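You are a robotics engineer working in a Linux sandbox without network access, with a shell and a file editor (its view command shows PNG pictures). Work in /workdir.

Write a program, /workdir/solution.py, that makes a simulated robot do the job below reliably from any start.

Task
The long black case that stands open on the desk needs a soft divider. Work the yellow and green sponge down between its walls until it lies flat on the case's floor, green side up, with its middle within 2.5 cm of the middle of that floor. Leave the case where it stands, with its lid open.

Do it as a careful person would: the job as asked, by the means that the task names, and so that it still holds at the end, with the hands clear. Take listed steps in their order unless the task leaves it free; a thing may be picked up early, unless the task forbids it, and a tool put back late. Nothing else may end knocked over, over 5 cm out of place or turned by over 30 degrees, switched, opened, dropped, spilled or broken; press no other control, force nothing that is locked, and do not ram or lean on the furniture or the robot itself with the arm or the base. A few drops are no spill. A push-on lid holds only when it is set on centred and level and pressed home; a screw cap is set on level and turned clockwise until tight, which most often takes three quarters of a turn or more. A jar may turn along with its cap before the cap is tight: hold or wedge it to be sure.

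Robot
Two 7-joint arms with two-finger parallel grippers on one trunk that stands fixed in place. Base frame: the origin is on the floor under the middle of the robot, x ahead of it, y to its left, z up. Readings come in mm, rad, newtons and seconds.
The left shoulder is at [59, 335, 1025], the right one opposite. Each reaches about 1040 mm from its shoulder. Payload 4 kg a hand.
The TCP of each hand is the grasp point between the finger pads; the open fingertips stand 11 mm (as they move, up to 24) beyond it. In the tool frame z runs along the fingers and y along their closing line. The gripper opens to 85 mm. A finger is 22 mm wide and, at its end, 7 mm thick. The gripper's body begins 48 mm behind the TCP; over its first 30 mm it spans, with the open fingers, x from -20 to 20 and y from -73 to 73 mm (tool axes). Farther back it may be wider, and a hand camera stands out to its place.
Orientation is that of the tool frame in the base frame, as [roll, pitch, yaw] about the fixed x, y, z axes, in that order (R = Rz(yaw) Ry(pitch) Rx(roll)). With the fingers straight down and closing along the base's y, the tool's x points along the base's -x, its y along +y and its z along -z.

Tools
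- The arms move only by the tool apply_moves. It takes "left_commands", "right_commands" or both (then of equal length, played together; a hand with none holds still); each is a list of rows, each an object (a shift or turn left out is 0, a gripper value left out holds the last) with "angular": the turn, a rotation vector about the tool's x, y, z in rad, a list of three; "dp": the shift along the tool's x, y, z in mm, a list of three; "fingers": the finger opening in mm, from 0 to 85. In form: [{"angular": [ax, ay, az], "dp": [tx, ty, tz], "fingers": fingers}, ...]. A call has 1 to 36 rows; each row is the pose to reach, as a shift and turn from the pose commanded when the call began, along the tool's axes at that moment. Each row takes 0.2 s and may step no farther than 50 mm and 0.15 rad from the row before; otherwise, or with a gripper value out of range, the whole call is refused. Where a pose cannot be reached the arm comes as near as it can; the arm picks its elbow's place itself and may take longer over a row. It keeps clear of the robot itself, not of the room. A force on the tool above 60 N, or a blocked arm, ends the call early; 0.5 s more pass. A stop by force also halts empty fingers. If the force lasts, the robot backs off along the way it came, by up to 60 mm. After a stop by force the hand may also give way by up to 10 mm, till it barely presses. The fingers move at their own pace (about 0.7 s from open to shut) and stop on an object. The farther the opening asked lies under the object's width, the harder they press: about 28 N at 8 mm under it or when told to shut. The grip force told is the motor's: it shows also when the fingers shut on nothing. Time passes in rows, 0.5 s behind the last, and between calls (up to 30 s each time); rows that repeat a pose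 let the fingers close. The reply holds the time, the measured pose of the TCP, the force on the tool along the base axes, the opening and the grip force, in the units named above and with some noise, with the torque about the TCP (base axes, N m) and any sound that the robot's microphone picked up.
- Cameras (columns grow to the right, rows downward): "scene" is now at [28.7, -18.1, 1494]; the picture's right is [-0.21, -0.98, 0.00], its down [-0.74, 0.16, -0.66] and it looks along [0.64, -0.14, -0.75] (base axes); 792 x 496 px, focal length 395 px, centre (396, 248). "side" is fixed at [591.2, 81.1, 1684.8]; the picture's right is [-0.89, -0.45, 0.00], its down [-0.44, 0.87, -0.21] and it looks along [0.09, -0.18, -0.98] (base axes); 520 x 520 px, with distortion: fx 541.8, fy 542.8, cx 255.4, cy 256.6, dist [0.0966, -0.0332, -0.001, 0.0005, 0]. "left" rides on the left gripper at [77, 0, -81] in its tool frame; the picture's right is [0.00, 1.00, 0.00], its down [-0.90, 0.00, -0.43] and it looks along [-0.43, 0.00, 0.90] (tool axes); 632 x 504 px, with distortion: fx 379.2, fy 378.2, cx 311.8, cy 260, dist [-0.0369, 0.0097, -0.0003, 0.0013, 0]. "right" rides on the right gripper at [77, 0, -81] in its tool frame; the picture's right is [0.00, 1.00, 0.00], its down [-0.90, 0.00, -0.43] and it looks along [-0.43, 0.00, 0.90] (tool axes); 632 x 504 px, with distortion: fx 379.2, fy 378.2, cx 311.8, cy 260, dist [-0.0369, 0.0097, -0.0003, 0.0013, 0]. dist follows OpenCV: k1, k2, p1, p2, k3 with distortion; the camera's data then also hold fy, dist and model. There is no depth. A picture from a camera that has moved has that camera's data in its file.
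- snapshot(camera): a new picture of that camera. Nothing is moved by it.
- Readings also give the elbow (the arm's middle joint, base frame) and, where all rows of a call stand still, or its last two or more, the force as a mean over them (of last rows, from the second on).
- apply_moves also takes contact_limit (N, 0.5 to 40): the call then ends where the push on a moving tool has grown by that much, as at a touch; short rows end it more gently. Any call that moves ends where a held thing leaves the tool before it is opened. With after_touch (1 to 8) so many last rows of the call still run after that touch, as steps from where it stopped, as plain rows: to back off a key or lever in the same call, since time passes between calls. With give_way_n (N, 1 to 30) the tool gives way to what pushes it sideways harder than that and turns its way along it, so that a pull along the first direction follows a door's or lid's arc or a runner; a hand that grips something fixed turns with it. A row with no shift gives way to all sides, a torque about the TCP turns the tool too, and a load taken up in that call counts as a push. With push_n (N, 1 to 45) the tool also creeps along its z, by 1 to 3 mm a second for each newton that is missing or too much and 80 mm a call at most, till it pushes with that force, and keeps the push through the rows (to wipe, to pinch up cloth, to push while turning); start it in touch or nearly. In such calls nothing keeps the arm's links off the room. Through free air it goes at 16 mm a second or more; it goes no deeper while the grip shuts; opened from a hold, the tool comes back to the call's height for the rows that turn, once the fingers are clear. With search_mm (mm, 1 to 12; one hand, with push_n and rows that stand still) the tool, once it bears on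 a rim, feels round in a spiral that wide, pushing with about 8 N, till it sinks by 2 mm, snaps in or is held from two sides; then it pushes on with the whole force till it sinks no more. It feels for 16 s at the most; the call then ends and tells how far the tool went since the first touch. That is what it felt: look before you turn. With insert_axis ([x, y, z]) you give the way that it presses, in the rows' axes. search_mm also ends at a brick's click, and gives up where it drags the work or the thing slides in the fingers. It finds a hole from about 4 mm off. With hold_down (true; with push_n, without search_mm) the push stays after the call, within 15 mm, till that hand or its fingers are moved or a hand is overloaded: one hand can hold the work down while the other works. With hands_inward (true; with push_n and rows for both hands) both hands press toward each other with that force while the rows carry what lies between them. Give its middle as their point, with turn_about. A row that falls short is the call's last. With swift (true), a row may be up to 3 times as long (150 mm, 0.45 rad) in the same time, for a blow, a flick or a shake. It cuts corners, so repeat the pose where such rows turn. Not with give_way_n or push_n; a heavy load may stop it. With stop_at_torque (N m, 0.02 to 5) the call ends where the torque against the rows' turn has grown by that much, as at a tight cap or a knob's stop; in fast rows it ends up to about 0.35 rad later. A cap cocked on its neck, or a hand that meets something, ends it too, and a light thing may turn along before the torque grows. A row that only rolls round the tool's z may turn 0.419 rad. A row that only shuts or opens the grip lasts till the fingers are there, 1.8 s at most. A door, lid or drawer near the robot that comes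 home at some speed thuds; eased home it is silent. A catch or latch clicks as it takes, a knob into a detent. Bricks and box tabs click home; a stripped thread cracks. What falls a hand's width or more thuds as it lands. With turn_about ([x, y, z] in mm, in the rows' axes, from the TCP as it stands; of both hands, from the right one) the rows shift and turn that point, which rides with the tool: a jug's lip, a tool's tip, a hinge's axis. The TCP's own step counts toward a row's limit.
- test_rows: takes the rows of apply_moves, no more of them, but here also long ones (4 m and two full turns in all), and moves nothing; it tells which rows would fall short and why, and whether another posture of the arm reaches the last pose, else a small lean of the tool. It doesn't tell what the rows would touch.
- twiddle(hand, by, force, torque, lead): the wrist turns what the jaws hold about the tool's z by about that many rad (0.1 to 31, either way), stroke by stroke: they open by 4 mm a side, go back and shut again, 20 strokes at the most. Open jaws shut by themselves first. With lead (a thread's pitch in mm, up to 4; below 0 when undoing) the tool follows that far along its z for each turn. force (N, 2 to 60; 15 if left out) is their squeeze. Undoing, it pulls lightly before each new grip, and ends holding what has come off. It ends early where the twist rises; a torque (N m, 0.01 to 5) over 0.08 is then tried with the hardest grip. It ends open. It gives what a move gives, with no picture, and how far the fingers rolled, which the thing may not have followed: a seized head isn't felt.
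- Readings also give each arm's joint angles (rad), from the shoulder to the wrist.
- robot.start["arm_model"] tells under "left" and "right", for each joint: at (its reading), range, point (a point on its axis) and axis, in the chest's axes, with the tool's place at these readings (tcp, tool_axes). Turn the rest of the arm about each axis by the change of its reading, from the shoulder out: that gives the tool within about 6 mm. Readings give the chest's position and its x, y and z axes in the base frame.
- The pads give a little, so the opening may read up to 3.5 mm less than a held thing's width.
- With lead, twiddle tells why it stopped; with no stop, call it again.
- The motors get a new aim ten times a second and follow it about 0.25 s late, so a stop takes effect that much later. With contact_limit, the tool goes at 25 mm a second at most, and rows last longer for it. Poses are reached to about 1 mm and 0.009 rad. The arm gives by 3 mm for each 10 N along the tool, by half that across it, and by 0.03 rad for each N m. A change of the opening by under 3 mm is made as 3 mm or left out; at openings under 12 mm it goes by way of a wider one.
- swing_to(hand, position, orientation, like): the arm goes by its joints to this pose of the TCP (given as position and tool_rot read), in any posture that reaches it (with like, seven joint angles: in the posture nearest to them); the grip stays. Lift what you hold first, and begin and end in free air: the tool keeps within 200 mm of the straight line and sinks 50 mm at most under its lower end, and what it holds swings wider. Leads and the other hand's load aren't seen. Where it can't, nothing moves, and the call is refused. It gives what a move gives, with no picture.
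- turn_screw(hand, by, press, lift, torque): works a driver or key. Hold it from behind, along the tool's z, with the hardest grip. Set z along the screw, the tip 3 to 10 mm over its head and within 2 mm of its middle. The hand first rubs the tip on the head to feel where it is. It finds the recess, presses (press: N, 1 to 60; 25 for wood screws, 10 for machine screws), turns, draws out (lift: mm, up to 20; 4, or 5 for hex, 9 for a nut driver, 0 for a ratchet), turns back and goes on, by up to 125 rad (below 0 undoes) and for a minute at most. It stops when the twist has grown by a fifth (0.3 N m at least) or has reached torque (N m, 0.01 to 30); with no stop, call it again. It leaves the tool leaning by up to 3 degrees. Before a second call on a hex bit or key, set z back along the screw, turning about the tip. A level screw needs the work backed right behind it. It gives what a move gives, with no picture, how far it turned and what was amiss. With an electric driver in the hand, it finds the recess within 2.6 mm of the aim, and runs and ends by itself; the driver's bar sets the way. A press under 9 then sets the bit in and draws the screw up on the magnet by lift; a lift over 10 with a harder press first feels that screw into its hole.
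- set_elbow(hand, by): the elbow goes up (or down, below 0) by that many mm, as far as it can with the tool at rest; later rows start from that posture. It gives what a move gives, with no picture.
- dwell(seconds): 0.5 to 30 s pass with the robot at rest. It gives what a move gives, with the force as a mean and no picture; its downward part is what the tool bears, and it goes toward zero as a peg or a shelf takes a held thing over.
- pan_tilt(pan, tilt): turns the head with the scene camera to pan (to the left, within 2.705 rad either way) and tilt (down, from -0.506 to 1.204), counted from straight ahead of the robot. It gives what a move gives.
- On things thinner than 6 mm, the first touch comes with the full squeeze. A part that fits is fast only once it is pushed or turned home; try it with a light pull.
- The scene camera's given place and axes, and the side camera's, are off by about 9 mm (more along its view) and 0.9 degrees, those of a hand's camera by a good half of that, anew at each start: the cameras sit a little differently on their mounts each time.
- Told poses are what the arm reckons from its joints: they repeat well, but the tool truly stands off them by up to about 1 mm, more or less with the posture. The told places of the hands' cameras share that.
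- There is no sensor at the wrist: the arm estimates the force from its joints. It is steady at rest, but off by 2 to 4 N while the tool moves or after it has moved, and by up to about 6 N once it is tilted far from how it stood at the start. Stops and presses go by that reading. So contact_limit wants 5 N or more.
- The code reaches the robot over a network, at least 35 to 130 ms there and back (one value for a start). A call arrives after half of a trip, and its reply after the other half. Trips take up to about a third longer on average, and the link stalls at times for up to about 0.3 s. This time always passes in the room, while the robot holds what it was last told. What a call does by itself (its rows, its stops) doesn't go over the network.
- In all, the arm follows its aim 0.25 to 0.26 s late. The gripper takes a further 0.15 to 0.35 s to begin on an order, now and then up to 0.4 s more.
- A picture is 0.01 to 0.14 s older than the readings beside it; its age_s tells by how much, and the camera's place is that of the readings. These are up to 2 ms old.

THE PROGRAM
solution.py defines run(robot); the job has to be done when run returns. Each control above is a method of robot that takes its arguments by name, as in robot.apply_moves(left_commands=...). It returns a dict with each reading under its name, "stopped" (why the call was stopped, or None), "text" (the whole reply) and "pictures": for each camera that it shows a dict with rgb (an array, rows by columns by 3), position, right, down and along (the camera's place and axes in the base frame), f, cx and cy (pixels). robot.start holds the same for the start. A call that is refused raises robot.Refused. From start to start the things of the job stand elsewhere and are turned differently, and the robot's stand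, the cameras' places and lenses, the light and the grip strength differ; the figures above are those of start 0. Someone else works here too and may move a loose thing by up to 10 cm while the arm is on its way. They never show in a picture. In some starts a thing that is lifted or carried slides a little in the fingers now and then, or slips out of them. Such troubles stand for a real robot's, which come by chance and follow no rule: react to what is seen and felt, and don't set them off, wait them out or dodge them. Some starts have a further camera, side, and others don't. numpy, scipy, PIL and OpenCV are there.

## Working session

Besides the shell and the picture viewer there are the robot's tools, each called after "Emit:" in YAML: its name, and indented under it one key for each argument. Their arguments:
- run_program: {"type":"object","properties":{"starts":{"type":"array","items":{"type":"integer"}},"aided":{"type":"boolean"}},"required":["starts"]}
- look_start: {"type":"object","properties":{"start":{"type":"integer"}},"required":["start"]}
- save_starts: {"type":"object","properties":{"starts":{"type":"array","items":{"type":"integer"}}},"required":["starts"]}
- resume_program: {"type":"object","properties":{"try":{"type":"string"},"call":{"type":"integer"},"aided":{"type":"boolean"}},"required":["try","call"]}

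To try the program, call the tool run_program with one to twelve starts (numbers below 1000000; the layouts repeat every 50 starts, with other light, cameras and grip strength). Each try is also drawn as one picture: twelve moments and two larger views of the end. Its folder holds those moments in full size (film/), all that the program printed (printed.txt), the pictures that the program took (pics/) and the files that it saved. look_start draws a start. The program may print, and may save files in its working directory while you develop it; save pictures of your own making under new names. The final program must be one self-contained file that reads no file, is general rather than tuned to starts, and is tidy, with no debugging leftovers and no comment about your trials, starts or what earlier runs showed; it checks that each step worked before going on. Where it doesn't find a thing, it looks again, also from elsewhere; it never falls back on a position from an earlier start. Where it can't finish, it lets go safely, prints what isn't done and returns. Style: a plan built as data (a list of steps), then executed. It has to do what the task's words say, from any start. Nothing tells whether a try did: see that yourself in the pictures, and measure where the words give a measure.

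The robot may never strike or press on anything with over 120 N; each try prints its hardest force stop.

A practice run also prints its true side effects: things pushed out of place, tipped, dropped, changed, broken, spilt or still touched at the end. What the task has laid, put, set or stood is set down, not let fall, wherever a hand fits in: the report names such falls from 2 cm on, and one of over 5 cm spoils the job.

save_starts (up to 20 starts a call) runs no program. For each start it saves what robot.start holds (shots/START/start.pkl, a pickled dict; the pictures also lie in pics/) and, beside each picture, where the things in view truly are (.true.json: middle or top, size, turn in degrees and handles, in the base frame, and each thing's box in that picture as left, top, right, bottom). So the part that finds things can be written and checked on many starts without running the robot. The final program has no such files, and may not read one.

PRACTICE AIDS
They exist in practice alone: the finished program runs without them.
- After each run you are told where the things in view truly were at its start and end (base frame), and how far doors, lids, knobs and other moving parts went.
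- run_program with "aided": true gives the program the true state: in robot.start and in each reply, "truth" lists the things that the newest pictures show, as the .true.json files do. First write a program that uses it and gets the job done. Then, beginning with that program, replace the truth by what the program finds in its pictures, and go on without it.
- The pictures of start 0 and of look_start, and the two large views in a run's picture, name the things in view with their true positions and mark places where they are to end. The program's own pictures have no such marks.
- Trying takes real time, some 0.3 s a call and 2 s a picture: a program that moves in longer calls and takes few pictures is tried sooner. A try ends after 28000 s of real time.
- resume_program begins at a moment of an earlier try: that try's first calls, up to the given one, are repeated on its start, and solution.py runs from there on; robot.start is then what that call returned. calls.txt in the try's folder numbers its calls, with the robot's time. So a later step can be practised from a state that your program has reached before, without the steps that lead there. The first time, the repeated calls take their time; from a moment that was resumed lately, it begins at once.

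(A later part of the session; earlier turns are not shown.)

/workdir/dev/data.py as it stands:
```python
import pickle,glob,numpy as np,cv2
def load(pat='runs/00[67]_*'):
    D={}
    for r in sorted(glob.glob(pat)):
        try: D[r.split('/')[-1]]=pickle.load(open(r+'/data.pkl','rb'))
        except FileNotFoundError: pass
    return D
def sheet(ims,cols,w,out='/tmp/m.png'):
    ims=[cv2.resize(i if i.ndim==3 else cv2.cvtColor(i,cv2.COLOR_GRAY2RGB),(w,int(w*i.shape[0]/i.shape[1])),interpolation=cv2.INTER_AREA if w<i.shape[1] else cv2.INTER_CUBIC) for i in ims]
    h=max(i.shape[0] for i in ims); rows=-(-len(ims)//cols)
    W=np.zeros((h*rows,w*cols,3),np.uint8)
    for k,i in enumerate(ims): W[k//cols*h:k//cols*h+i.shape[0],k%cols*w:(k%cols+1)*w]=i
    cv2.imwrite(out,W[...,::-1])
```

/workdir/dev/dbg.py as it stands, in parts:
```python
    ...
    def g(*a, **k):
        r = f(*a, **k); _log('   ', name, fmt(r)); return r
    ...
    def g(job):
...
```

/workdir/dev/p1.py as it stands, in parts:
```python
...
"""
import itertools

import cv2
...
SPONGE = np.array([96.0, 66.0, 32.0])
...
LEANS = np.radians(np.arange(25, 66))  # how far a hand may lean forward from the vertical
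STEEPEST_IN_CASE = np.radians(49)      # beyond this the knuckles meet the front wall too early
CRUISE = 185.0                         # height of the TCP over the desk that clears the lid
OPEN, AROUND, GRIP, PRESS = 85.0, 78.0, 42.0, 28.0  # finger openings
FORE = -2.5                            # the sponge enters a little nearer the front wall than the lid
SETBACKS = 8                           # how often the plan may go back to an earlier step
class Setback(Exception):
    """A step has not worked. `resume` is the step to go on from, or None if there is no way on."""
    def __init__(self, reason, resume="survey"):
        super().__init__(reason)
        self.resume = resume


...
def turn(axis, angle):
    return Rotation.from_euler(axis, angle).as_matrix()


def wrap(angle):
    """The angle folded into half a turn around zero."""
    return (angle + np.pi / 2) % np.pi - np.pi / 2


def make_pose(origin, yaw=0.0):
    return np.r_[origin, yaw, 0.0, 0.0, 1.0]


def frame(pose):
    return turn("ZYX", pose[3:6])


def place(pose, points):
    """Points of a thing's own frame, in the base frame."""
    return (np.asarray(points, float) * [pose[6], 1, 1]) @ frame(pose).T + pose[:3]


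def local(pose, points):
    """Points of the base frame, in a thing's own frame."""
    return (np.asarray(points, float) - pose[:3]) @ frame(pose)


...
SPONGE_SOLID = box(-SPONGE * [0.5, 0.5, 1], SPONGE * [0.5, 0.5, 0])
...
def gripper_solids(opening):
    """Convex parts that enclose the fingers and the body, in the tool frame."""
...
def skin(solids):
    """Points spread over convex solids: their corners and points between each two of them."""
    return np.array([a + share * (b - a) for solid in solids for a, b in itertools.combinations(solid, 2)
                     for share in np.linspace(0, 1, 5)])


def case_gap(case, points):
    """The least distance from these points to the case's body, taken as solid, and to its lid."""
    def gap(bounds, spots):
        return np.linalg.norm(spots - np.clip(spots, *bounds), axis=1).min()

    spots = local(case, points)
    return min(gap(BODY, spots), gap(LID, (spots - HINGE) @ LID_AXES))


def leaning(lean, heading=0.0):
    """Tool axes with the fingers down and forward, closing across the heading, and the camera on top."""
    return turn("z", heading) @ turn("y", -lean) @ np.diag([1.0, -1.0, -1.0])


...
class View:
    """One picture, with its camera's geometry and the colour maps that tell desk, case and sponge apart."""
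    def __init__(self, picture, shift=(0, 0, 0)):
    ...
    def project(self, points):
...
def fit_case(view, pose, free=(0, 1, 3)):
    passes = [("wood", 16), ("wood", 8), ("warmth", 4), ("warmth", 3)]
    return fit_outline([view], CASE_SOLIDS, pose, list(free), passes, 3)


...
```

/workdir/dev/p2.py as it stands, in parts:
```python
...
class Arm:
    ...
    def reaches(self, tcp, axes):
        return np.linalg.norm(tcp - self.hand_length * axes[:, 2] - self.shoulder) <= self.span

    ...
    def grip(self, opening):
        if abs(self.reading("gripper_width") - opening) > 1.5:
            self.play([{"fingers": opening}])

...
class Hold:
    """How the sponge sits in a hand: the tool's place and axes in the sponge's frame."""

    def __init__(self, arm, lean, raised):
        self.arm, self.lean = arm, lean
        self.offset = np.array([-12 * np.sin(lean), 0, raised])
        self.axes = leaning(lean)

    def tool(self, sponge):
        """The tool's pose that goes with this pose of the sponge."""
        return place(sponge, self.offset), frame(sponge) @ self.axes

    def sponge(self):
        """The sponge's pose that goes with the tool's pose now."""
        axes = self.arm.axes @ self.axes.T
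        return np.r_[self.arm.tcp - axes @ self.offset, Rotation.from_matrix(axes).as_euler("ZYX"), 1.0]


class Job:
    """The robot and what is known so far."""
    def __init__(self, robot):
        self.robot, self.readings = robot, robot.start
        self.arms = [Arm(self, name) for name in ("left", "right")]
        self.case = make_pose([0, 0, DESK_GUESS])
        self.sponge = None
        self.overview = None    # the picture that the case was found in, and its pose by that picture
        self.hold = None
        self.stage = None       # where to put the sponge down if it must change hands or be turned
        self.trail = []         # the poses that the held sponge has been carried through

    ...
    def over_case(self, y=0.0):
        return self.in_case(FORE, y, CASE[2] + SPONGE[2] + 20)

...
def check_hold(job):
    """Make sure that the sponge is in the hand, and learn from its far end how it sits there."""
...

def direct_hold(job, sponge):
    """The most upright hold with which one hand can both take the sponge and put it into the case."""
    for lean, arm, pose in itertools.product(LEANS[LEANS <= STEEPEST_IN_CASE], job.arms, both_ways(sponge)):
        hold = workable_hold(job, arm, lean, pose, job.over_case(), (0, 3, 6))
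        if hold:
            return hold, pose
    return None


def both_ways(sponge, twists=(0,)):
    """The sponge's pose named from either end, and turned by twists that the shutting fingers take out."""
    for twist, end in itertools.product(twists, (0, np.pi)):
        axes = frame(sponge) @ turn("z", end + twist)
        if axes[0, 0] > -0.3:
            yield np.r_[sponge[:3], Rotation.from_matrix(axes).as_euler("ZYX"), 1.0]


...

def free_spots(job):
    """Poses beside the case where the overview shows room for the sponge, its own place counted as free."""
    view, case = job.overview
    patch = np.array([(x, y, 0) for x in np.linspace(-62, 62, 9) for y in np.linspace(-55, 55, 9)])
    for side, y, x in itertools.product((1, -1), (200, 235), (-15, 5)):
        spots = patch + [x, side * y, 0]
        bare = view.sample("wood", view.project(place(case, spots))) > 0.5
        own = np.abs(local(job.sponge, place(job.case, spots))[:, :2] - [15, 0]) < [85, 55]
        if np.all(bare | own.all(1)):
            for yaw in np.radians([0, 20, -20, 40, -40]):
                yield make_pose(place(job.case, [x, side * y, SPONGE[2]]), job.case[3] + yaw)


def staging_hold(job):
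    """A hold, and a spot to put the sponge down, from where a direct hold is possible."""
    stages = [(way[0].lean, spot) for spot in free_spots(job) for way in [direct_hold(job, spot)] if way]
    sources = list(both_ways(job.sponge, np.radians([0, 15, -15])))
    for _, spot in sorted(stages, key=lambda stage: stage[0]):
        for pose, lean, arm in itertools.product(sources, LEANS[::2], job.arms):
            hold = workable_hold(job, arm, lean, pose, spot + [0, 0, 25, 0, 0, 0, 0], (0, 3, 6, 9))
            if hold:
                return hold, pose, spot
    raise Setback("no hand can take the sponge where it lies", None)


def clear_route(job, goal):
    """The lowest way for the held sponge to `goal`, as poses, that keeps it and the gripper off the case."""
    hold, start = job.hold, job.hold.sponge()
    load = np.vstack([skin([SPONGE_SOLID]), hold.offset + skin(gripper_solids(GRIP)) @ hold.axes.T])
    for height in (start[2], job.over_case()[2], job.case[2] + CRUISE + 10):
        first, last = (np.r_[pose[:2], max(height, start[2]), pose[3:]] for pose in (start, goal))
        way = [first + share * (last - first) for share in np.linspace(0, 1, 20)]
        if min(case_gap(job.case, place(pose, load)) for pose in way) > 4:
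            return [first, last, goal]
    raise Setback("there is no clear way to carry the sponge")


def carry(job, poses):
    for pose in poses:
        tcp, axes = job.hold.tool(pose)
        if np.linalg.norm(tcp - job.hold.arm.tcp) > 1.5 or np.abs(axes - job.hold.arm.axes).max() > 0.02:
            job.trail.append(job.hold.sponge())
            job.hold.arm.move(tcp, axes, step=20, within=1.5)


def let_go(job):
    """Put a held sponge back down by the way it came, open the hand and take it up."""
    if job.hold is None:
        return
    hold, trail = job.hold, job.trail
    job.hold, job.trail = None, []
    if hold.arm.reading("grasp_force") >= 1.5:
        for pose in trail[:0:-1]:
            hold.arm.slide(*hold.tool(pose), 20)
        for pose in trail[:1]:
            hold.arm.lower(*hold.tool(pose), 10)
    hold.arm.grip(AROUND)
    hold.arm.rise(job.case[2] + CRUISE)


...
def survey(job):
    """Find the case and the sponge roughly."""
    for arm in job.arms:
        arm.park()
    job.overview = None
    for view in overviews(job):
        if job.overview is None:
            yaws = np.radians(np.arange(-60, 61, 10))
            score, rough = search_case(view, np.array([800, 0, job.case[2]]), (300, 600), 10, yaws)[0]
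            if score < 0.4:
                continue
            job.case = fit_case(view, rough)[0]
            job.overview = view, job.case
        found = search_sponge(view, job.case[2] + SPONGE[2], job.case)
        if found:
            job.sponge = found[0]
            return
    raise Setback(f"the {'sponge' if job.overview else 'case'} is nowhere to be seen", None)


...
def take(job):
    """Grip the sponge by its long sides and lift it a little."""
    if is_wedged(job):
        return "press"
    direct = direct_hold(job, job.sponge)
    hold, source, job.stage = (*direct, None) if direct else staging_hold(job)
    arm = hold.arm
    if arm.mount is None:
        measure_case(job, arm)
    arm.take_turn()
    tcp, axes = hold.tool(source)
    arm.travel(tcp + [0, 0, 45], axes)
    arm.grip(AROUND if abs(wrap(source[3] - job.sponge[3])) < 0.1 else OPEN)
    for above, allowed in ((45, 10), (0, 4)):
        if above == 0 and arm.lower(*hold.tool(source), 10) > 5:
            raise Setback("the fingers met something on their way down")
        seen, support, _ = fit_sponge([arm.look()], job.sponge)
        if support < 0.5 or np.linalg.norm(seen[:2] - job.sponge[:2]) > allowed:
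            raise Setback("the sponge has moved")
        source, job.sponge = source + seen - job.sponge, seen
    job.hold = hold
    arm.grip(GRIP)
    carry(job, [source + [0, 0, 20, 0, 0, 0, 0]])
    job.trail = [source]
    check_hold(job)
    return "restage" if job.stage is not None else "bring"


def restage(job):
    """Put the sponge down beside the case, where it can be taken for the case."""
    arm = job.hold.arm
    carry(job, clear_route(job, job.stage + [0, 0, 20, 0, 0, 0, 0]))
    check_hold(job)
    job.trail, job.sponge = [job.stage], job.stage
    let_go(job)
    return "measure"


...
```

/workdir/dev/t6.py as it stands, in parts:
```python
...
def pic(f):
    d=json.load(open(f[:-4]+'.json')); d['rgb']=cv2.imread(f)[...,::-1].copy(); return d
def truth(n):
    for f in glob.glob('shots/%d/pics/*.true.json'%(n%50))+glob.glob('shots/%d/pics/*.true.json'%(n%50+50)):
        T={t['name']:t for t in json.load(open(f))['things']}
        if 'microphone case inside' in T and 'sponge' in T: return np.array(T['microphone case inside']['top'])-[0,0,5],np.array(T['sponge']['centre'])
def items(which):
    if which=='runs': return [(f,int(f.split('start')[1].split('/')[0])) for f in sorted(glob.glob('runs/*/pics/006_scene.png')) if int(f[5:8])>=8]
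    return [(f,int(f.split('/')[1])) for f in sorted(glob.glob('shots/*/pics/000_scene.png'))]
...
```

```bash
cd /workdir; python - <<'EOF'
p1=open('dev/p1.py').read(); p2=open('dev/p2.py').read()
def rep(s,a,b):
    assert s.count(a)==1,(s.count(a),a); return s.replace(a,b)
p1=rep(p1,'85.0, 78.0, 42.0, 28.0','85.0, 74.0, 42.0, 28.0')
p1=rep(p1,'import itertools\n','import functools\nimport itertools\n')
p1=rep(p1,'''def case_gap(case, points):''','''@functools.lru_cache(maxsize=None)
def gripper_sweep(opening):
    """Points on the gripper, in the tool frame, as it shuts from this opening to its grip."""
    return np.vstack([skin(gripper_solids(width)) for width in np.linspace(opening, GRIP, 3)])


def case_gap(case, points):''')
p2=rep(p2,'''    def __init__(self, arm, lean, raised):
        self.arm, self.lean = arm, lean
        self.offset = np.array([-12 * np.sin(lean), 0, raised])
        self.axes = leaning(lean)
''','''    def __init__(self, arm, lean, raised, twist):
        self.arm, self.lean = arm, lean
        self.offset = turn("z", twist) @ [-12 * np.sin(lean), 0, raised]
        self.axes = leaning(lean, twist)
        self.opening = OPEN if twist else AROUND
''')
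a=p2.index('def direct_hold'); b=p2.index('def free_spots')
p2=p2[:a]+'''def both_ways(sponge):
    """The sponge's pose, named from each end that does not point back at the robot."""
    ways = [frame(sponge) @ turn("z", end) for end in (0, np.pi)]
    return [np.r_[sponge[:3], Rotation.from_matrix(axes).as_euler("ZYX"), 1.0] for axes in ways if axes[0, 0] > -0.3]


def find_hold(job, sponge, goals, leans, twists):
    """The squarest, most upright and deepest hold that spares the case and reaches one of the goals.

    Gives the hold, the sponge's pose as the hold names it, and that goal; or None.
    """
    on_case = sponge[2] > job.case[2] + SPONGE[2] + 4 and case_gap(job.case, [sponge[:3]]) < 45
    for twist, lean, arm, source in itertools.product(twists, leans, job.arms, both_ways(sponge)):
        for raised in (0, 3, 6):
            hold = Hold(arm, lean, raised, twist)
            tcp, axes = hold.tool(source)
            if not arm.reaches(tcp + [0, 0, 65], axes):
                break
            if on_case or case_gap(job.case, tcp + gripper_sweep(hold.opening) @ axes.T) > 2:
                for goal in goals:
                    if arm.reaches(*hold.tool(goal)):
                        return hold, source, goal
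                break
    return None


def direct_hold(job, sponge):
    """A hold with which one hand can both take the sponge and put it into the case."""
    return find_hold(job, sponge, [job.over_case()], LEANS[LEANS <= STEEPEST_IN_CASE], [0])


'''+p2[b:]
a=p2.index('def staging_hold'); b=p2.index('def clear_route')
p2=p2[:a]+'''def staging_hold(job):
    """A hold that brings the sponge over the nearest spot from which a direct hold is possible."""
    spots = [spot + LIFT for spot in free_spots(job) if direct_hold(job, spot)]
    spots.sort(key=lambda spot: np.linalg.norm(spot[:2] - job.sponge[:2]) + 100 * abs(spot[3] - job.case[3]))
    found = find_hold(job, job.sponge, spots, LEANS[::2], np.radians([0, 15, -15]))
    if not found:
        raise Setback("no hand can take the sponge where it lies", None)
    return found


'''+p2[b:]
p1=rep(p1,'''FORE = -2.5 ''','''LIFT = np.array([0, 0, 20, 0, 0, 0, 0])  # change of pose that takes the sponge just off the desk
FORE = -2.5 ''')
p2=rep(p2,'''    direct = direct_hold(job, job.sponge)
    hold, source, job.stage = (*direct, None) if direct else staging_hold(job)
''','''    direct = direct_hold(job, job.sponge)
    hold, source, job.goal = direct or staging_hold(job)
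''')
p2=rep(p2,'''    arm.grip(AROUND if abs(wrap(source[3] - job.sponge[3])) < 0.1 else OPEN)
''','''    arm.grip(hold.opening)
''')
p2=rep(p2,'carry(job, [source + [0, 0, 20, 0, 0, 0, 0]])','carry(job, [source + LIFT])')
p2=rep(p2,'return "restage" if job.stage is not None else "bring"','return "bring" if direct else "restage"')
p2=rep(p2,'''    arm = job.hold.arm
    carry(job, clear_route(job, job.stage + [0, 0, 20, 0, 0, 0, 0]))
    check_hold(job)
    job.trail, job.sponge = [job.stage], job.stage
''','''    carry(job, clear_route(job, job.goal))
    check_hold(job)
    job.sponge = job.goal - LIFT
    job.trail = [job.sponge]
''')
p2=rep(p2,'''        self.stage = None       # where to put the sponge down if it must change hands or be turned
''','''        self.goal = None        # where the hold is to bring the sponge
''')
p2=rep(p2,'hold.arm.grip(AROUND)','hold.arm.grip(hold.opening)')
p2=rep(p2,'skin(gripper_solids(GRIP)) @ hold.axes.T','gripper_sweep(GRIP) @ hold.axes.T')
p2=rep(p2,'if score < 0.4:','if score < 0.55:')
open('dev/p1.py','w').write(p1); open('dev/p2.py','w').write(p2)
EOF
cat dev/p1.py dev/p2.py dev/dbg.py > solution.py
cat > dev/t8.py <<'EOF'
import sys,pickle,time,types; sys.path.insert(0,'dev'); sys.path.insert(0,'.')
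from t6 import pic,truth
exec(open('dev/p1.py').read()+open('dev/p2.py').read())
np.set_printoptions(precision=0,suppress=True)
def mk(run):
    n=int(run.split('start')[1]); st=pickle.load(open('shots/%d/start.pkl'%n,'rb'))
    job=Job(types.SimpleNamespace(start=st)); c,s=truth(n)
    v=View(pic('runs/%s/pics/006_scene.png'%run)); job.case=make_pose(c)
    job.overview=v,fit_case(v,job.case)[0]
    # own place painted as desk
    px=v.project(place(make_pose(s+[0,0,16]),SPONGE_SOLID*1.5)); cv2.fillConvexPoly(v.wood,cv2.convexHull(px.astype(np.int32)),1)
    return job,c,s
def plan(job,p,yaw):
    job.sponge=make_pose(p,np.radians(yaw)); t=time.time()
    d=direct_hold(job,job.sponge)
    if d: return '%s%d+%d'%(d[0].arm.name[0].upper(),round(np.degrees(d[0].lean)),d[0].offset[2])
    try: h,s,g=staging_hold(job)
    except Setback: return '---'
    return '%s%d%s>%d'%(h.arm.name[0],round(np.degrees(h.lean)),'t' if h.opening>80 else '',local(job.case,g[:3])[1])
if __name__=='__main__':
  for run in ['010_start18','010_start10','009_start0','009_start8']:
    job,c,s=mk(run); print(run,c,plan(job,s+[0,0,16],0))
    for dx,yaw in ((-48,0),(0,0),(48,0),(90,0),(0,30),(0,-30),(0,60),(0,-60),(0,90)):
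        t=time.time(); print('  dx %3d yaw %3d'%(dx,yaw),' '.join('%-9s'%plan(job,c+[dx,dy,32],yaw) for dy in (155,160,164,170,180,200,230,265,350)),'%.1fs'%(time.time()-t))
EOF
python dev/t8.py
```

```text
010_start18 [ 850. -100.  750.] ---
  dx -48 yaw   0 l35t>200  l65>200   R29+0     R30+0     R31+0     R34+0     R39+0     L44+0     L44+0     0.7s
  dx   0 yaw   0 ---       ---       l25>200   l25>200   R41+0     L44+0     L44+0     L44+0     L44+0     1.2s
  dx  48 yaw   0 ---       ---       ---       l33t>200  L44+0     L44+0     L44+0     L44+0     L44+0     1.2s
  dx  90 yaw   0 ---       ---       ---       l41t>200  L44+0     L44+0     L44+0     L44+0     L44+0     1.0s
  dx   0 yaw  30 ---       ---       ---       ---       R35+6     R37+0     R40+0     L44+0     L44+0     1.3s
  dx   0 yaw -30 L46+0     L44+0     L44+0     L44+0     L44+0     L44+0     L44+0     L44+0     L44+0     0.1s
  dx   0 yaw  60 ---       ---       ---       ---       r37t>200  R46+0     r51>235   r55>235   l29t>235  1.7s
  dx   0 yaw -60 L44+0     L44+0     L44+0     L44+0     L44+0     L44+0     L44+0     L44+0     L44+0     0.1s
  dx   0 yaw  90 l63t>200  l63t>200  l63t>200  l63t>200  l65t>200  ---       ---       ---       ---       1.8s
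010_start10 [ 850. -150.  750.] R39+0
  dx -48 yaw   0 l35t>200  l65>200   R25+0     R25+0     R25+0     R27+0     R31+0     R36+0     l25>235   0.9s
  dx   0 yaw   0 ---       ---       l49t>200  R33+6     R34+0     R37+0     R41+0     R47+0     l25>235   1.3s
  dx  48 yaw   0 ---       ---       ---       l35t>200  R44+0     R47+0     l33>235   l31>235   l27>235   1.8s
  dx  90 yaw   0 ---       ---       ---       l45t>200  l47>200   l45>200   l43>235   l39>235   l35>235   1.8s
  dx   0 yaw  30 ---       ---       ---       ---       R30+3     R32+0     R35+0     R38+0     R48+0     1.2s
  dx   0 yaw -30 l47>200   l27>200   l27>200   l27>200   l27>200   l25>200   l25>235   l25>235   l25>235   1.7s
  dx   0 yaw  60 ---       ---       ---       ---       R40+3     R41+0     R44+0     R48+0     r59>235   1.1s
  dx   0 yaw -60 l37>200   l37>200   l37>200   l37>200   l35>200   l35>200   l33>235   l31>235   l31>235   1.7s
  dx   0 yaw  90 l65t>200  l65t>200  l65t>200  l65t>200  l63t>200  l63t>200  l63t>235  ---       ---       1.8s
009_start0 [ 800. -100.  750.] L33+0
  dx -48 yaw   0 l35t>200  l65>200   R25+0     R25+0     R25+0     R25+0     R29+0     L33+0     L33+0     0.6s
  dx   0 yaw   0 ---       ---       l25>200   R30+6     R31+0     L33+0     L33+0     L33+0     L33+0     0.9s
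  dx  48 yaw   0 ---       ---       l25>200   L33+6     L33+0     L33+0     L33+0     L33+0     L33+0     0.8s
  dx  90 yaw   0 ---       ---       ---       l39t>200  L40+6     L33+0     L33+0     L33+0     L33+0     1.0s
  dx   0 yaw  30 ---       ---       ---       R26+6     R26+3     R28+0     R31+0     L33+0     L33+0     1.0s
  dx   0 yaw -30 L46+0     L33+0     L33+0     L33+0     L33+0     L33+0     L33+0     L33+0     L33+0     0.1s
  dx   0 yaw  60 ---       ---       R30+6     R31+3     R32+0     R34+0     R37+0     R40+0     L33+0     0.4s
  dx   0 yaw -60 L33+0     L33+0     L33+0     L33+0     L33+0     L33+0     L33+0     L33+0     L33+0     0.0s
  dx   0 yaw  90 l31t>200  l29t>200  l29t>200  l29t>200  l29t>200  l27t>200  l25t>235  l25t>235  l25t>235  1.0s
009_start8 [750. -50. 750.] L25+0
  dx -48 yaw   0 l35t>200  l65>200   L25+0     L25+0     L25+0     L25+0     L25+0     L25+0     L25+0     0.4s
  dx   0 yaw   0 ---       ---       L25+6     L25+3     L25+0     L25+0     L25+0     L25+0     L25+0     0.5s
  dx  48 yaw   0 ---       ---       L25+6     L25+3     L25+0     L25+0     L25+0     L25+0     L25+0     0.5s
  dx  90 yaw   0 ---       ---       ---       l39t>200  L40+6     L25+0     L25+0     L25+0     L25+0     0.8s
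  dx   0 yaw  30 ---       ---       ---       L25+6     L25+0     L25+0     L25+0     L25+0     L25+0     0.8s
  dx   0 yaw -30 L46+0     L25+0     L25+0     L25+0     L25+0     L25+0     L25+0     L25+0     L25+0     0.0s
  dx   0 yaw  60 ---       R25+6     L25+3     L25+0     L25+0     L25+0     L25+0     L25+0     L25+0     0.2s
  dx   0 yaw -60 L25+0     L25+0     L25+0     L25+0     L25+0     L25+0     L25+0     L25+0     L25+0     0.0s
  dx   0 yaw  90 L25+0     L25+0     L25+0     L25+0     L25+0     L25+0     L25+0     L25+0     L25+0     0.0s
```

```bash
cd /workdir; python - <<'EOF'
p1=open('dev/p1.py').read(); p2=open('dev/p2.py').read()
def rep(s,a,b):
    assert s.count(a)==1,(s.count(a),a); return s.replace(a,b)
p2=rep(p2,'''    """How the sponge sits in a hand: the tool's place and axes in the sponge's frame."""

    def __init__(self, arm, lean, raised, twist):
        self.arm, self.lean = arm, lean
        self.offset = turn("z", twist) @ [-12 * np.sin(lean), 0, raised]
        self.axes = leaning(lean, twist)
''','''    """How the sponge sits in a hand: the tool's place and axes in the sponge's frame.

    A hand that cannot come squarely may be twisted about the vertical, or tilted away from the case.
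    """

    def __init__(self, arm, lean, raised, twist, tilt):
        self.arm, self.lean = arm, lean
        self.axes = turn("x", tilt) @ leaning(lean, twist)
        self.offset = [0, 0, raised] - 12 * self.axes[:, 2] * [1, 1, 0]
''')
p2=rep(p2,'def find_hold(job, sponge, goals, leans, twists):','def find_hold(job, sponge, goals, leans, twists=(0,), tilts=(0,)):')
p2=rep(p2,'for twist, lean, arm, source in itertools.product(twists, leans, job.arms, both_ways(sponge)):','for twist, lean, tilt, arm, source in itertools.product(twists, leans, tilts, job.arms, both_ways(sponge)):')
p2=rep(p2,'Hold(arm, lean, raised, twist)','Hold(arm, lean, raised, twist, tilt)')
p2=rep(p2,'LEANS[LEANS <= STEEPEST_IN_CASE], [0])','LEANS[LEANS <= STEEPEST_IN_CASE])')
p2=rep(p2,'np.radians([0, 15, -15]))','np.radians([0, 15, -15]), np.radians([0, 12, -12]))')
open('dev/p1.py','w').write(p1); open('dev/p2.py','w').write(p2)
EOF
sed -i "s/'t' if h.opening>80 else ''/('t' if h.opening>80 else '')+('\/' if abs(h.axes[2,1])>0.1 else '')+'+%d'%h.offset[2]/; s/%-9s/%-11s/; s/(155,160/(150,155,160/; s/,'009_start8'//" dev/t8.py; python dev/t8.py
```

```text
010_start18 [ 850. -100.  750.] l25/+0>200
  dx -48 yaw   0 l61t/+0>200 l31t/+0>200 l25/+0>200  R29+0       R30+0       R31+0       R34+0       R39+0       L44+0       L44+0       1.5s
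  dx   0 yaw   0 ---         ---         l25/+0>200  l25+6>200   l25+3>200   R41+0       L44+0       L44+0       L44+0       L44+0       2.0s
  dx  48 yaw   0 ---         ---         l31/+0>200  l31/+0>200  l31/+0>200  L44+0       L44+0       L44+0       L44+0       L44+0       1.6s
  dx  90 yaw   0 ---         ---         l37t/+0>200 l37t/+0>200 l41/+6>200  L44+0       L44+0       L44+0       L44+0       L44+0       1.6s
  dx   0 yaw  30 ---         ---         ---         l25/+0>200  l25/+0>200  R35+6       R37+0       R40+0       L44+0       L44+0       2.0s
  dx   0 yaw -30 l39t/+0>200 L46+0       L44+0       L44+0       L44+0       L44+0       L44+0       L44+0       L44+0       L44+0       0.5s
  dx   0 yaw  60 ---         r33/+6>200  r33/+0>200  r33/+0>200  r35/+0>200  r35/+0>200  R46+0       r41/+0>235  r45/+0>235  l25/+0>235  1.8s
  dx   0 yaw -60 L44+0       L44+0       L44+0       L44+0       L44+0       L44+0       L44+0       L44+0       L44+0       L44+0       0.1s
  dx   0 yaw  90 l27t/+0>200 l25t/+0>200 l25t/+0>200 l25t/+0>200 l25t/+0>200 l25t/+0>200 l25t/+0>235 l25t/+0>235 l25t/+0>235 l25t/+0>235 1.9s
010_start10 [ 850. -150.  750.] R39+0
  dx -48 yaw   0 l61t/+0>200 l31t/+0>200 l25/+0>200  R25+0       R25+0       R25+0       R27+0       R31+0       R36+0       l25+0>235   1.6s
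  dx   0 yaw   0 ---         ---         l25/+0>200  l25/+0>200  R33+6       R34+0       R37+0       R41+0       R47+0       l25+0>235   1.8s
  dx  48 yaw   0 ---         ---         l35/+0>200  l35/+0>200  l33/+0>200  R44+0       R47+0       l29/+0>235  l27/+0>235  l25/+0>235  2.0s
  dx  90 yaw   0 ---         ---         l41t/+0>200 l41t/+0>200 l43/+6>200  l41/+0>200  l41/+0>200  l39/+0>235  l37/+0>235  l33/+0>235  2.3s
  dx   0 yaw  30 ---         ---         ---         r29/+0>200  r29/+0>200  R30+3       R32+0       R35+0       R38+0       R48+0       2.0s
  dx   0 yaw -30 l39t/+0>200 l31/+0>200  l27+0>200   l27+0>200   l25/+3>235  l25/+0>235  l25+0>200   l25+0>235   l25+0>235   l25+0>235   2.2s
  dx   0 yaw  60 r39t/+3>200 r27/+0>200  r27/+0>200  r29/+0>200  r29/+0>200  R40+3       R41+0       R44+0       R48+0       l25/+0>235  1.3s
  dx   0 yaw -60 l27/+0>235  l27/+0>235  l25/+0>235  l25/+0>235  l25/+0>235  l25/+0>235  l25/+0>235  l25/+0>235  l25/+0>235  l25/+0>235  1.9s
  dx   0 yaw  90 l31t/+0>235 l31t/+0>235 l31t/+0>235 l29t/+0>235 l29t/+0>235 l29t/+0>235 l29t/+0>235 l29t/+0>235 l29t/+0>235 l29t/+0>235 2.0s
009_start0 [ 800. -100.  750.] L33+0
  dx -48 yaw   0 l61t/+0>200 l31t/+0>200 l25/+0>200  R25+0       R25+0       R25+0       R25+0       R29+0       L33+0       L33+0       1.4s
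  dx   0 yaw   0 ---         ---         l25/+0>200  l25+6>200   R30+6       R31+0       L33+0       L33+0       L33+0       L33+0       1.7s
  dx  48 yaw   0 ---         ---         l25/+0>200  l25+6>200   L33+6       L33+0       L33+0       L33+0       L33+0       L33+0       1.5s
  dx  90 yaw   0 ---         ---         l31t/+6>200 l27t/+3>200 l31/+6>200  L40+6       L33+0       L33+0       L33+0       L33+0       1.7s
  dx   0 yaw  30 ---         ---         ---         l25/+0>200  R26+6       R26+3       R28+0       R31+0       L33+0       L33+0       2.0s
  dx   0 yaw -30 l39t/+0>200 L46+0       L33+0       L33+0       L33+0       L33+0       L33+0       L33+0       L33+0       L33+0       0.5s
  dx   0 yaw  60 r27t/+0>200 r25/+0>200  r25/+0>200  R30+6       R31+3       R32+0       R34+0       R37+0       R40+0       L33+0       0.5s
  dx   0 yaw -60 L33+0       L33+0       L33+0       L33+0       L33+0       L33+0       L33+0       L33+0       L33+0       L33+0       0.1s
  dx   0 yaw  90 l25/+0>200  l25/+0>200  l25/+0>200  l25/+0>200  l25/+0>200  l25/+0>200  l25/+0>200  l25/+0>235  l25/+0>235  l25/+0>235  1.1s
```

```bash
cd /workdir; cat dev/p1.py dev/p2.py dev/dbg.py > solution.py; python -c "import solution"
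```

```text
(no output)
```

Emit:
run_program:
  starts: [18,68,53,67,1010,1012,77701,77706,77707,77714,77716,77718]

```text
start 18: the program ran to its end; ended at 155 s after 103 calls; force stops 0; side effects: none; picture: runs/014_start18/film.png
truly, at the start (base frame, mm): sponge middle [864.0, 64.0, 766.0]; microphone case inside top [850.0, -100.0, 755.0], turned -90.0 degrees
truly, at the end (base frame, mm): sponge middle [847.0, -102.0, 771.0]; microphone case inside top [847.0, -102.0, 755.0], turned -90.0 degrees
truly, parts that move: microphone case lid turns from 0 (shut) to 115 (open) degrees: 115 at the start, 115 to 115 on the way, 115 at the end; tape stop key slides from 0 (shut) to 4 (open) mm: -0 at the start, -0 to -0 on the way, -0 at the end; tape play key slides from 0 (shut) to 4 (open) mm: -0 at the start, -0 to -0 on the way, -0 at the end
The sponge lies flat across the case, 1 mm from the middle of its floor.

start 68: the program ran to its end; ended at 156 s after 97 calls; force stops 0; side effects: none; picture: runs/014_start68/film.png
truly, at the start (base frame, mm): sponge middle [864.0, 64.0, 766.0]; microphone case inside top [850.0, -100.0, 755.0], turned -90.0 degrees
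truly, at the end (base frame, mm): sponge middle [846.0, -102.0, 772.0]; microphone case inside top [846.0, -101.0, 755.0], turned -90.0 degrees
truly, parts that move: microphone case lid turns from 0 (shut) to 115 (open) degrees: 115 at the start, 115 to 115 on the way, 115 at the end; tape stop key slides from 0 (shut) to 4 (open) mm: -0 at the start, -0 to -0 on the way, -0 at the end; tape play key slides from 0 (shut) to 4 (open) mm: -0 at the start, -0 to -0 on the way, -0 at the end
The sponge lies flat across the case, 3 mm from the middle of its floor.

start 53: the program ran to its end; ended at 124 s after 75 calls; force stops 0; side effects: none; picture: runs/014_start53/film.png
truly, at the start (base frame, mm): sponge middle [763.0, 197.0, 766.0]; microphone case inside top [800.0, -50.0, 755.0], turned -90.0 degrees
truly, at the end (base frame, mm): sponge middle [799.0, -51.0, 771.0]; microphone case inside top [799.0, -50.0, 755.0], turned -90.0 degrees
truly, parts that move: microphone case lid turns from 0 (shut) to 115 (open) degrees: 115 at the start, 115 to 115 on the way, 115 at the end; tape stop key slides from 0 (shut) to 4 (open) mm: -0 at the start, -0 to -0 on the way, -0 at the end; tape play key slides from 0 (shut) to 4 (open) mm: -0 at the start, -0 to -0 on the way, -0 at the end; lead test button slides from 0 (shut) to 2 (open) mm: -0 at the start, -0 to -0 on the way, -0 at the end
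The sponge lies flat across the case, 2 mm from the middle of its floor.

start 67: the program ran to its end; ended at 118 s after 76 calls; force stops 0; side effects: none; picture: runs/014_start67/film.png
truly, at the start (base frame, mm): sponge middle [798.0, 117.0, 766.0]; microphone case inside top [800.0, -50.0, 755.0], turned -90.0 degrees
truly, at the end (base frame, mm): sponge middle [800.0, -51.0, 771.0]; microphone case inside top [800.0, -50.0, 755.0], turned -90.0 degrees
truly, parts that move: microphone case lid turns from 0 (shut) to 115 (open) degrees: 115 at the start, 115 to 115 on the way, 115 at the end
The sponge lies flat across the case, 2 mm from the middle of its floor.

start 1010: the program ran to its end; ended at 110 s after 70 calls; force stops 0; side effects: none; picture: runs/014_start1010/film.png
truly, at the start (base frame, mm): sponge middle [860.0, 54.0, 766.0]; microphone case inside top [850.0, -150.0, 755.0], turned -90.0 degrees
truly, at the end (base frame, mm): sponge middle [849.0, -149.0, 772.0]; microphone case inside top [849.0, -150.0, 755.0], turned -90.0 degrees
truly, parts that move: microphone case lid turns from 0 (shut) to 115 (open) degrees: 115 at the start, 115 to 115 on the way, 115 at the end; tape stop key slides from 0 (shut) to 4 (open) mm: -0 at the start, -0 to -0 on the way, -0 at the end; tape play key slides from 0 (shut) to 4 (open) mm: -0 at the start, -0 to -0 on the way, -0 at the end
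The sponge lies flat across the case, 2 mm from the middle of its floor.

start 1012: the program ran to its end; ended at 161 s after 107 calls; force stops 0; side effects: none; picture: runs/014_start1012/film.png
truly, at the start (base frame, mm): sponge middle [863.0, 51.0, 766.0]; microphone case inside top [850.0, -150.0, 755.0], turned -90.0 degrees
truly, at the end (base frame, mm): sponge middle [849.0, -149.0, 771.0]; microphone case inside top [849.0, -150.0, 755.0], turned -90.0 degrees
truly, parts that move: microphone case lid turns from 0 (shut) to 115 (open) degrees: 115 at the start, 115 to 115 on the way, 115 at the end; headphone level knob turns from 0 (shut) to 270 (open) degrees: 0 at the start, 0 to 0 on the way, 0 at the end; tape stop key slides from 0 (shut) to 4 (open) mm: -0 at the start, -0 to -0 on the way, -0 at the end; tape play key slides from 0 (shut) to 4 (open) mm: -0 at the start, -0 to -0 on the way, -0 at the end
The sponge lies flat across the case, 3 mm from the middle of its floor.

start 77701: the program ran to its end; ended at 175 s after 112 calls; force stops 0; side effects: none; picture: runs/014_start77701/film.png
truly, at the start (base frame, mm): sponge middle [802.0, 162.0, 766.0]; microphone case inside top [850.0, -100.0, 755.0], turned -90.0 degrees
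truly, at the end (base frame, mm): sponge middle [849.0, -99.0, 771.0]; microphone case inside top [848.0, -100.0, 755.0], turned -90.0 degrees
truly, parts that move: microphone case lid turns from 0 (shut) to 115 (open) degrees: 115 at the start, 115 to 115 on the way, 115 at the end; tape stop key slides from 0 (shut) to 4 (open) mm: -0 at the start, -0 to -0 on the way, -0 at the end; tape play key slides from 0 (shut) to 4 (open) mm: -0 at the start, -0 to -0 on the way, -0 at the end; top grey drawer unit drawer slides from 0 (shut) to 455 (open) mm: 0 at the start, 0 to 0 on the way, 0 at the end; tape rewind key slides from 0 (shut) to 4 (open) mm: -0 at the start, -0 to -0 on the way, -0 at the end
The sponge lies flat across the case, 3 mm from the middle of its floor.

start 77706: the program ran to its end; ended at 130 s after 79 calls; force stops 0; side effects: none; picture: runs/014_start77706/film.png
truly, at the start (base frame, mm): sponge middle [709.0, 91.0, 766.0]; microphone case inside top [750.0, -100.0, 755.0], turned -90.0 degrees; microphone case middle [750.0, -100.0, 776.0], turned -90.0 degrees; microphone case lid middle [825.0, -100.0, 848.0], turned to 115.0 degrees (shut 0.0, open 115.0)
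truly, at the end (base frame, mm): sponge middle [748.0, -101.0, 771.0]; microphone case inside top [748.0, -100.0, 755.0], turned -90.0 degrees; microphone case middle [748.0, -100.0, 776.0], turned -90.0 degrees; microphone case lid middle [823.0, -100.0, 848.0], turned to 115.0 degrees (shut 0.0, open 115.0)
truly, parts that move: microphone case lid turns from 0 (shut) to 115 (open) degrees: 115 at the start, 115 to 115 on the way, 115 at the end; headphone level knob turns from 0 (shut) to 270 (open) degrees: 0 at the start, 0 to 0 on the way, 0 at the end; tape stop key slides from 0 (shut) to 4 (open) mm: -0 at the start, -0 to -0 on the way, -0 at the end
The sponge lies flat across the case, 3 mm from the middle of its floor.

start 77707: the program ran to its end; ended at 125 s after 74 calls; force stops 0; side effects: none; picture: runs/014_start77707/film.png
truly, at the start (base frame, mm): sponge middle [738.0, 208.0, 766.0]; microphone case inside top [750.0, -50.0, 755.0], turned -90.0 degrees; microphone case middle [750.0, -50.0, 776.0], turned -90.0 degrees
truly, at the end (base frame, mm): sponge middle [747.0, -51.0, 771.0]; microphone case inside top [747.0, -50.0, 755.0], turned -90.0 degrees; microfibre cloth middle [821.0, -549.0, 753.0], its own corners [[655.0, -379.0, 753.0], [653.0, -703.0, 754.0], [976.0, -711.0, 753.0], [978.0, -388.0, 755.0]], 100% lying open
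truly, parts that move: microphone case lid turns from 0 (shut) to 115 (open) degrees: 115 at the start, 115 to 115 on the way, 115 at the end; tape stop key slides from 0 (shut) to 4 (open) mm: -0 at the start, -0 to -0 on the way, -0 at the end; tape play key slides from 0 (shut) to 4 (open) mm: -0 at the start, -0 to -0 on the way, -0 at the end
The sponge lies flat across the case, 3 mm from the middle of its floor.

start 77714: the program ran to its end; ended at 117 s after 73 calls; force stops 0; side effects: none; picture: runs/014_start77714/film.png
truly, at the start (base frame, mm): sponge middle [770.0, 91.0, 766.0]; microphone case inside top [750.0, -100.0, 755.0], turned -90.0 degrees; microphone case middle [750.0, -100.0, 776.0], turned -90.0 degrees; microphone case lid middle [825.0, -100.0, 848.0], turned to 115.0 degrees (shut 0.0, open 115.0)
truly, at the end (base frame, mm): sponge middle [749.0, -101.0, 771.0]; microphone case inside top [749.0, -100.0, 755.0], turned -90.0 degrees; microphone case middle [749.0, -100.0, 776.0], turned -90.0 degrees; microphone case lid middle [824.0, -100.0, 848.0], turned to 115.0 degrees (shut 0.0, open 115.0)
truly, parts that move: microphone case lid turns from 0 (shut) to 115 (open) degrees: 115 at the start, 115 to 115 on the way, 115 at the end; tape stop key slides from 0 (shut) to 4 (open) mm: -0 at the start, -0 to -0 on the way, -0 at the end
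The sponge lies flat across the case, 3 mm from the middle of its floor.

start 77716: the program ran to its end; ended at 145 s after 95 calls; force stops 0; side effects: none; picture: runs/014_start77716/film.png
truly, at the start (base frame, mm): sponge middle [739.0, 118.0, 766.0]; microphone case inside top [750.0, -100.0, 755.0], turned -90.0 degrees; microphone case middle [750.0, -100.0, 776.0], turned -90.0 degrees; microphone case lid middle [825.0, -100.0, 848.0], turned to 115.0 degrees (shut 0.0, open 115.0)
truly, at the end (base frame, mm): sponge middle [748.0, -99.0, 771.0]; microphone case inside top [748.0, -100.0, 755.0], turned -90.0 degrees; microphone case middle [748.0, -100.0, 776.0], turned -90.0 degrees; microphone case lid middle [823.0, -100.0, 848.0], turned to 115.0 degrees (shut 0.0, open 115.0)
truly, parts that move: microphone case lid turns from 0 (shut) to 115 (open) degrees: 115 at the start, 115 to 115 on the way, 115 at the end; headphone level knob turns from 0 (shut) to 270 (open) degrees: 0 at the start, 0 to 0 on the way, 0 at the end; tape stop key slides from 0 (shut) to 4 (open) mm: -0 at the start, -0 to -0 on the way, -0 at the end; tape play key slides from 0 (shut) to 4 (open) mm: -0 at the start, -0 to -0 on the way, -0 at the end
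The sponge lies flat across the case, 2 mm from the middle of its floor.

start 77718: the program ran to its end; ended at 152 s after 101 calls; force stops 0; side effects: none; picture: runs/014_start77718/film.png
truly, at the start (base frame, mm): sponge middle [864.0, 64.0, 766.0]; microphone case inside top [850.0, -100.0, 755.0], turned -90.0 degrees; microphone case middle [850.0, -100.0, 776.0], turned -90.0 degrees
truly, at the end (base frame, mm): sponge middle [846.0, -99.0, 772.0]; microphone case inside top [846.0, -100.0, 755.0], turned -89.0 degrees
truly, parts that move: microphone case lid turns from 0 (shut) to 115 (open) degrees: 115 at the start, 115 to 115 on the way, 115 at the end; tape stop key slides from 0 (shut) to 4 (open) mm: -0 at the start, -0 to -0 on the way, -0 at the end; tape play key slides from 0 (shut) to 4 (open) mm: -0 at the start, -0 to -0 on the way, -0 at the end
The sponge lies flat across the case, 3 mm from the middle of its floor.
```

```bash
cd /workdir; for s in 1012 77701 77716; do echo == $s; sed -n '/^wedge/,$p' runs/014_start$s/log.txt; done; echo == 18; sed -n '/^take/,/^wedge/p' runs/014_start18/log.txt
cat > dev/stats.py <<'EOF'
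import sys,glob,re,collections,numpy as np
S=collections.defaultdict(list)
for pat in sys.argv[1:]:
  for f in sorted(glob.glob(pat+'/log.txt')):
    step=None; L=open(f).read().split('\n'); prev=''
    for i,l in enumerate(L):
        if re.match(r'^[a-z]+ t=',l): step=l.split()[0]; continue
        m=re.match(r'\s+(fit_case|fit_sponge) \[(.*)\] ([\d.]+) (\d+)',l)
        if m:
            k=m[1]+(' held' if 'check_hold' in L[i+1] else '')
            S[step,k].append((float(m[3]),int(m[4]),f.split('/')[1]))
        m=re.match(r'\s+check_hold \[(.*)\]',l)
        if m: S[step,'slid'].append(np.array(m[1].split(),float)[:4])
        m=re.match(r'\s+mount_shift \[(.*)\] ([\d.]+)',l)
        if m and 'mount_shift' not in L[i+1]:
            n=1
            while 'mount_shift' in L[i-n]: n+=1
            S['any','mount'].append((float(m[2]),n,f.split('/')[1]))
        if l.startswith('!!'): print(f,step,l)
for k,v in sorted(S.items()):
    if k[1]=='slid': print(k,'min',np.min(v,0),'max',np.max(v,0))
    else: print(k,len(v),'lowest',sorted(v)[:3],'second min/max',min(x[1] for x in v),max(x[1] for x in v))
EOF
python dev/stats.py 'runs/014_*'
```

```text
== 1012
wedge t=53
    fit_sponge [ 848.5 -147.   850.5    0.3   -0.1    0.1   96. ] 0.96 98
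    check_hold [ 1.2  0.4 -4.4  0.2  0.   0.   0. ]
    fit_case [ 850.1 -147.9  750.8    0.2    0.     0.    96. ] 0.94 288
    case_has_left False
press t=61
    fit_case [ 850.  -147.5  750.6    0.1    0.     0.    96. ] 0.96 603
    fit_sponge [ 846.  -145.7  798.5    0.3  -10.    -1.3   95.1] 0.96 624
    fit_case [ 849.8 -147.7  750.6    0.2    0.     0.    96. ] 0.97 435
    fit_case [ 849.9 -147.9  750.6    0.1    0.     0.    96. ] 0.99 471
    fit_case [ 849.4 -148.   750.6    0.1    0.     0.    96. ] 0.97 438
    fit_case [ 849.2 -148.   750.6    0.1    0.     0.    96. ] 0.99 474
    fit_case [ 849.3 -147.7  750.5    0.1    0.     0.    96. ] 0.98 606
    fit_sponge [ 846.5 -146.2  790.6   -0.3   -0.7   -1.2   95.7] 0.95 624
    fit_case [ 849.  -148.   750.5    0.2    0.     0.    96. ] 0.97 438
    fit_case [ 849.1 -148.2  750.5    0.1    0.     0.    96. ] 0.99 471
    fit_case [ 849.3 -147.9  750.5    0.2    0.     0.    96. ] 0.97 444
    fit_case [ 849.3 -148.2  750.5    0.     0.     0.    96. ] 0.86 468
    fit_case [ 849.3 -147.5  750.9    0.1    0.     0.    96. ] 0.97 603
    fit_sponge [ 846.8 -146.1  788.4   -0.3    0.3   -0.1   96. ] 0.94 624
withdraw t=157
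== 77701
wedge t=56
    fit_sponge [ 848.4 -101.   850.5   -0.5   -0.     0.    96. ] 0.96 98
    check_hold [ 2.  -0.2 -3.1  0.   0.   0.   0. ]
    fit_case [849.7 -99.8 749.6  -0.6   0.    0.   96. ] 1.00 273
    case_has_left False
press t=66
    mount_shift [ 0.4 -2.2  2.1] 0.63
    mount_shift [ 0.5 -1.7  3.3] 0.96
    fit_case [ 849.3 -102.   748.8   -0.3    0.     0.    96. ] 1.00 603
    fit_sponge [ 846.5 -100.8  796.2   -0.5  -10.7   -2.    93.8] 0.96 624
    fit_case [ 849.8 -102.   748.8   -0.4    0.     0.    96. ] 0.97 432
    fit_case [ 849.9 -101.6  748.8   -0.3    0.     0.    96. ] 0.99 456
    fit_case [ 848.6 -101.9  748.8   -0.4    0.     0.    96. ] 0.98 423
    fit_case [ 848.7 -101.8  748.8   -0.3    0.     0.    96. ] 0.98 396
    fit_case [ 848.5 -102.3  748.9   -0.3    0.     0.    96. ] 1.00 603
    fit_sponge [ 850.8 -101.   788.5   -0.5    0.2   -2.4   85.6] 1.00 624
    fit_case [ 848.6 -101.9  748.9   -0.4    0.     0.    96. ] 0.97 435
    fit_case [ 848.7 -101.7  748.9   -0.4    0.     0.    96. ] 0.98 396
    fit_case [ 848.9 -102.1  748.9   -0.4    0.     0.    96. ] 0.97 438
    fit_case [ 848.7 -101.6  748.9   -0.4    0.     0.    96. ] 0.99 411
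    fit_case [ 848.3 -102.2  748.9   -0.3    0.     0.    96. ] 1.00 597
    fit_sponge [ 850.9 -100.9  787.2   -0.6    1.    -1.9   85.5] 1.00 624
withdraw t=170
== 77716
wedge t=82
    fit_sponge [ 749.6 -101.   852.5   -0.4    0.2   -0.3   96. ] 0.88 102
    check_hold [ 1.6  0.4 -3.4  0.3  0.   0.   0. ]
    fit_case [751.3 -99.7 751.4  -0.9   0.    0.   96. ] 0.62 234
    case_has_left False
press t=90
    fit_case [ 748.6 -100.9  749.4   -0.4    0.     0.    96. ] 1.00 579
    fit_sponge [ 751.  -100.3  797.1   -1.3   13.4   -0.9   90.6] 0.91 632
    fit_case [ 748.7 -100.7  749.4   -0.5    0.     0.    96. ] 0.97 432
    fit_case [ 748.6 -100.4  749.4   -0.4    0.     0.    96. ] 0.98 477
    fit_case [ 748.8 -100.7  749.4   -0.5    0.     0.    96. ] 0.97 441
    fit_case [ 748.9 -100.5  749.4   -0.4    0.     0.    96. ] 0.99 471
    fit_case [ 748.5 -100.9  749.4   -0.4    0.     0.    96. ] 1.00 603
    fit_sponge [ 746.7 -100.   787.    -1.     0.5   -0.7   95.5] 0.92 624
withdraw t=141
== 18
take t=32
    fit_sponge [863.7  64.2 782.4  -0.1   0.    0.   96. ] 0.98 308
    fit_sponge [863.5  63.8 782.4  -0.2   0.    0.   96. ] 0.89 212
    fit_sponge [865.5  59.7 795.5  -1.4   0.1  -0.4  96. ] 0.92 102
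    check_hold [ 2.2 -4.3 -7.1 -1.3  0.   0.   0. ]
    hold left 25 [-5.1  2.3  0. ] 5.3
restage t=45
    fit_sponge [858.5  96.7 796.1  -1.2   0.1   0.1  96. ] 0.88 104
    check_hold [ 2.2 -4.3 -7.  -1.1  0.   0.   0. ]
measure t=52
    fit_case [850.1 -98.6 750.1  -0.2   0.    0.   96. ] 0.98 693
    fit_sponge [857.3  99.6 782.1  -0.5   0.    0.   96. ] 1.00 308
take t=60
    fit_sponge [857.2  98.8 782.1  -0.4   0.    0.   96. ] 0.92 244
    fit_sponge [857.2  98.2 782.1  -0.5   0.    0.   96. ] 0.90 198
    fit_sponge [858.3  97.7 799.6  -0.4   0.2   0.3  96. ] 0.92 98
    check_hold [ 1.4 -0.1 -1.9 -0.2  0.   0.   0. ]
    hold left 43 [-8.2  0.   0. ] 5.0
bring t=72
    fit_sponge [850.3  97.7 851.9  -0.4   0.1   0.3  96. ] 0.92 98
    check_hold [ 1.5 -0.5 -2.  -0.2  0.   0.   0. ]
    case_has_left False
    case_has_left False
    hold left 43 [-8.2  0.   0. ] 4.9
wedge t=78
('any', 'mount') 22 lowest [(0.67, 6, '014_start77716'), (0.8, 6, '014_start77716'), (0.86, 2, '014_start1012')] second min/max 2 6
('bring', 'fit_sponge held') 12 lowest [(0.86, 102, '014_start77716'), (0.9, 100, '014_start67'), (0.9, 102, '014_start77714')] second min/max 96 102
('bring', 'slid') min [ 1.2 -0.5 -6.9 -0.3] max [ 2.2  0.6 -2.   0.3]
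('measure', 'fit_case') 18 lowest [(0.92, 735, '014_start1012'), (0.96, 591, '014_start77707'), (0.97, 570, '014_start1010')] second min/max 558 783
('measure', 'fit_sponge') 15 lowest [(0.99, 316, '014_start1010'), (1.0, 308, '014_start1012'), (1.0, 308, '014_start18')] second min/max 308 316
('press', 'fit_case') 82 lowest [(0.69, 444, '014_start68'), (0.72, 444, '014_start68'), (0.74, 393, '014_start1010')] second min/max 384 609
('press', 'fit_sponge') 26 lowest [(0.85, 632, '014_start67'), (0.86, 624, '014_start67'), (0.89, 624, '014_start1010')] second min/max 624 632
('restage', 'fit_sponge held') 3 lowest [(0.88, 104, '014_start18'), (0.89, 108, '014_start68'), (0.92, 102, '014_start77718')] second min/max 102 108
('restage', 'slid') min [ 2.1 -4.3 -8.3 -1.7] max [ 2.5 -3.4 -6.8 -1. ]
('survey', 'fit_case') 12 lowest [(0.59, 948, '014_start53'), (0.75, 948, '014_start67'), (0.77, 948, '014_start77707')] second min/max 948 948
('take', 'fit_case') 2 lowest [(0.98, 585, '014_start77716'), (1.0, 603, '014_start77706')] second min/max 585 603
('take', 'fit_sponge') 30 lowest [(0.83, 212, '014_start77701'), (0.85, 214, '014_start77718'), (0.86, 212, '014_start68')] second min/max 198 308
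('take', 'fit_sponge held') 15 lowest [(0.8, 102, '014_start77716'), (0.87, 108, '014_start68'), (0.88, 102, '014_start67')] second min/max 98 108
('take', 'slid') min [ 1.  -4.3 -8.3 -1.7] max [ 2.6  0.4 -1.9  0.7]
('wedge', 'fit_case') 12 lowest [(0.62, 234, '014_start77716'), (0.65, 234, '014_start77707'), (0.89, 249, '014_start67')] second min/max 234 288
('wedge', 'fit_sponge held') 12 lowest [(0.88, 102, '014_start77716'), (0.89, 106, '014_start77706'), (0.9, 102, '014_start67')] second min/max 98 106
('wedge', 'slid') min [ 1.2 -0.2 -7.8 -0.4] max [ 2.5  0.7 -2.9  0.3]
```

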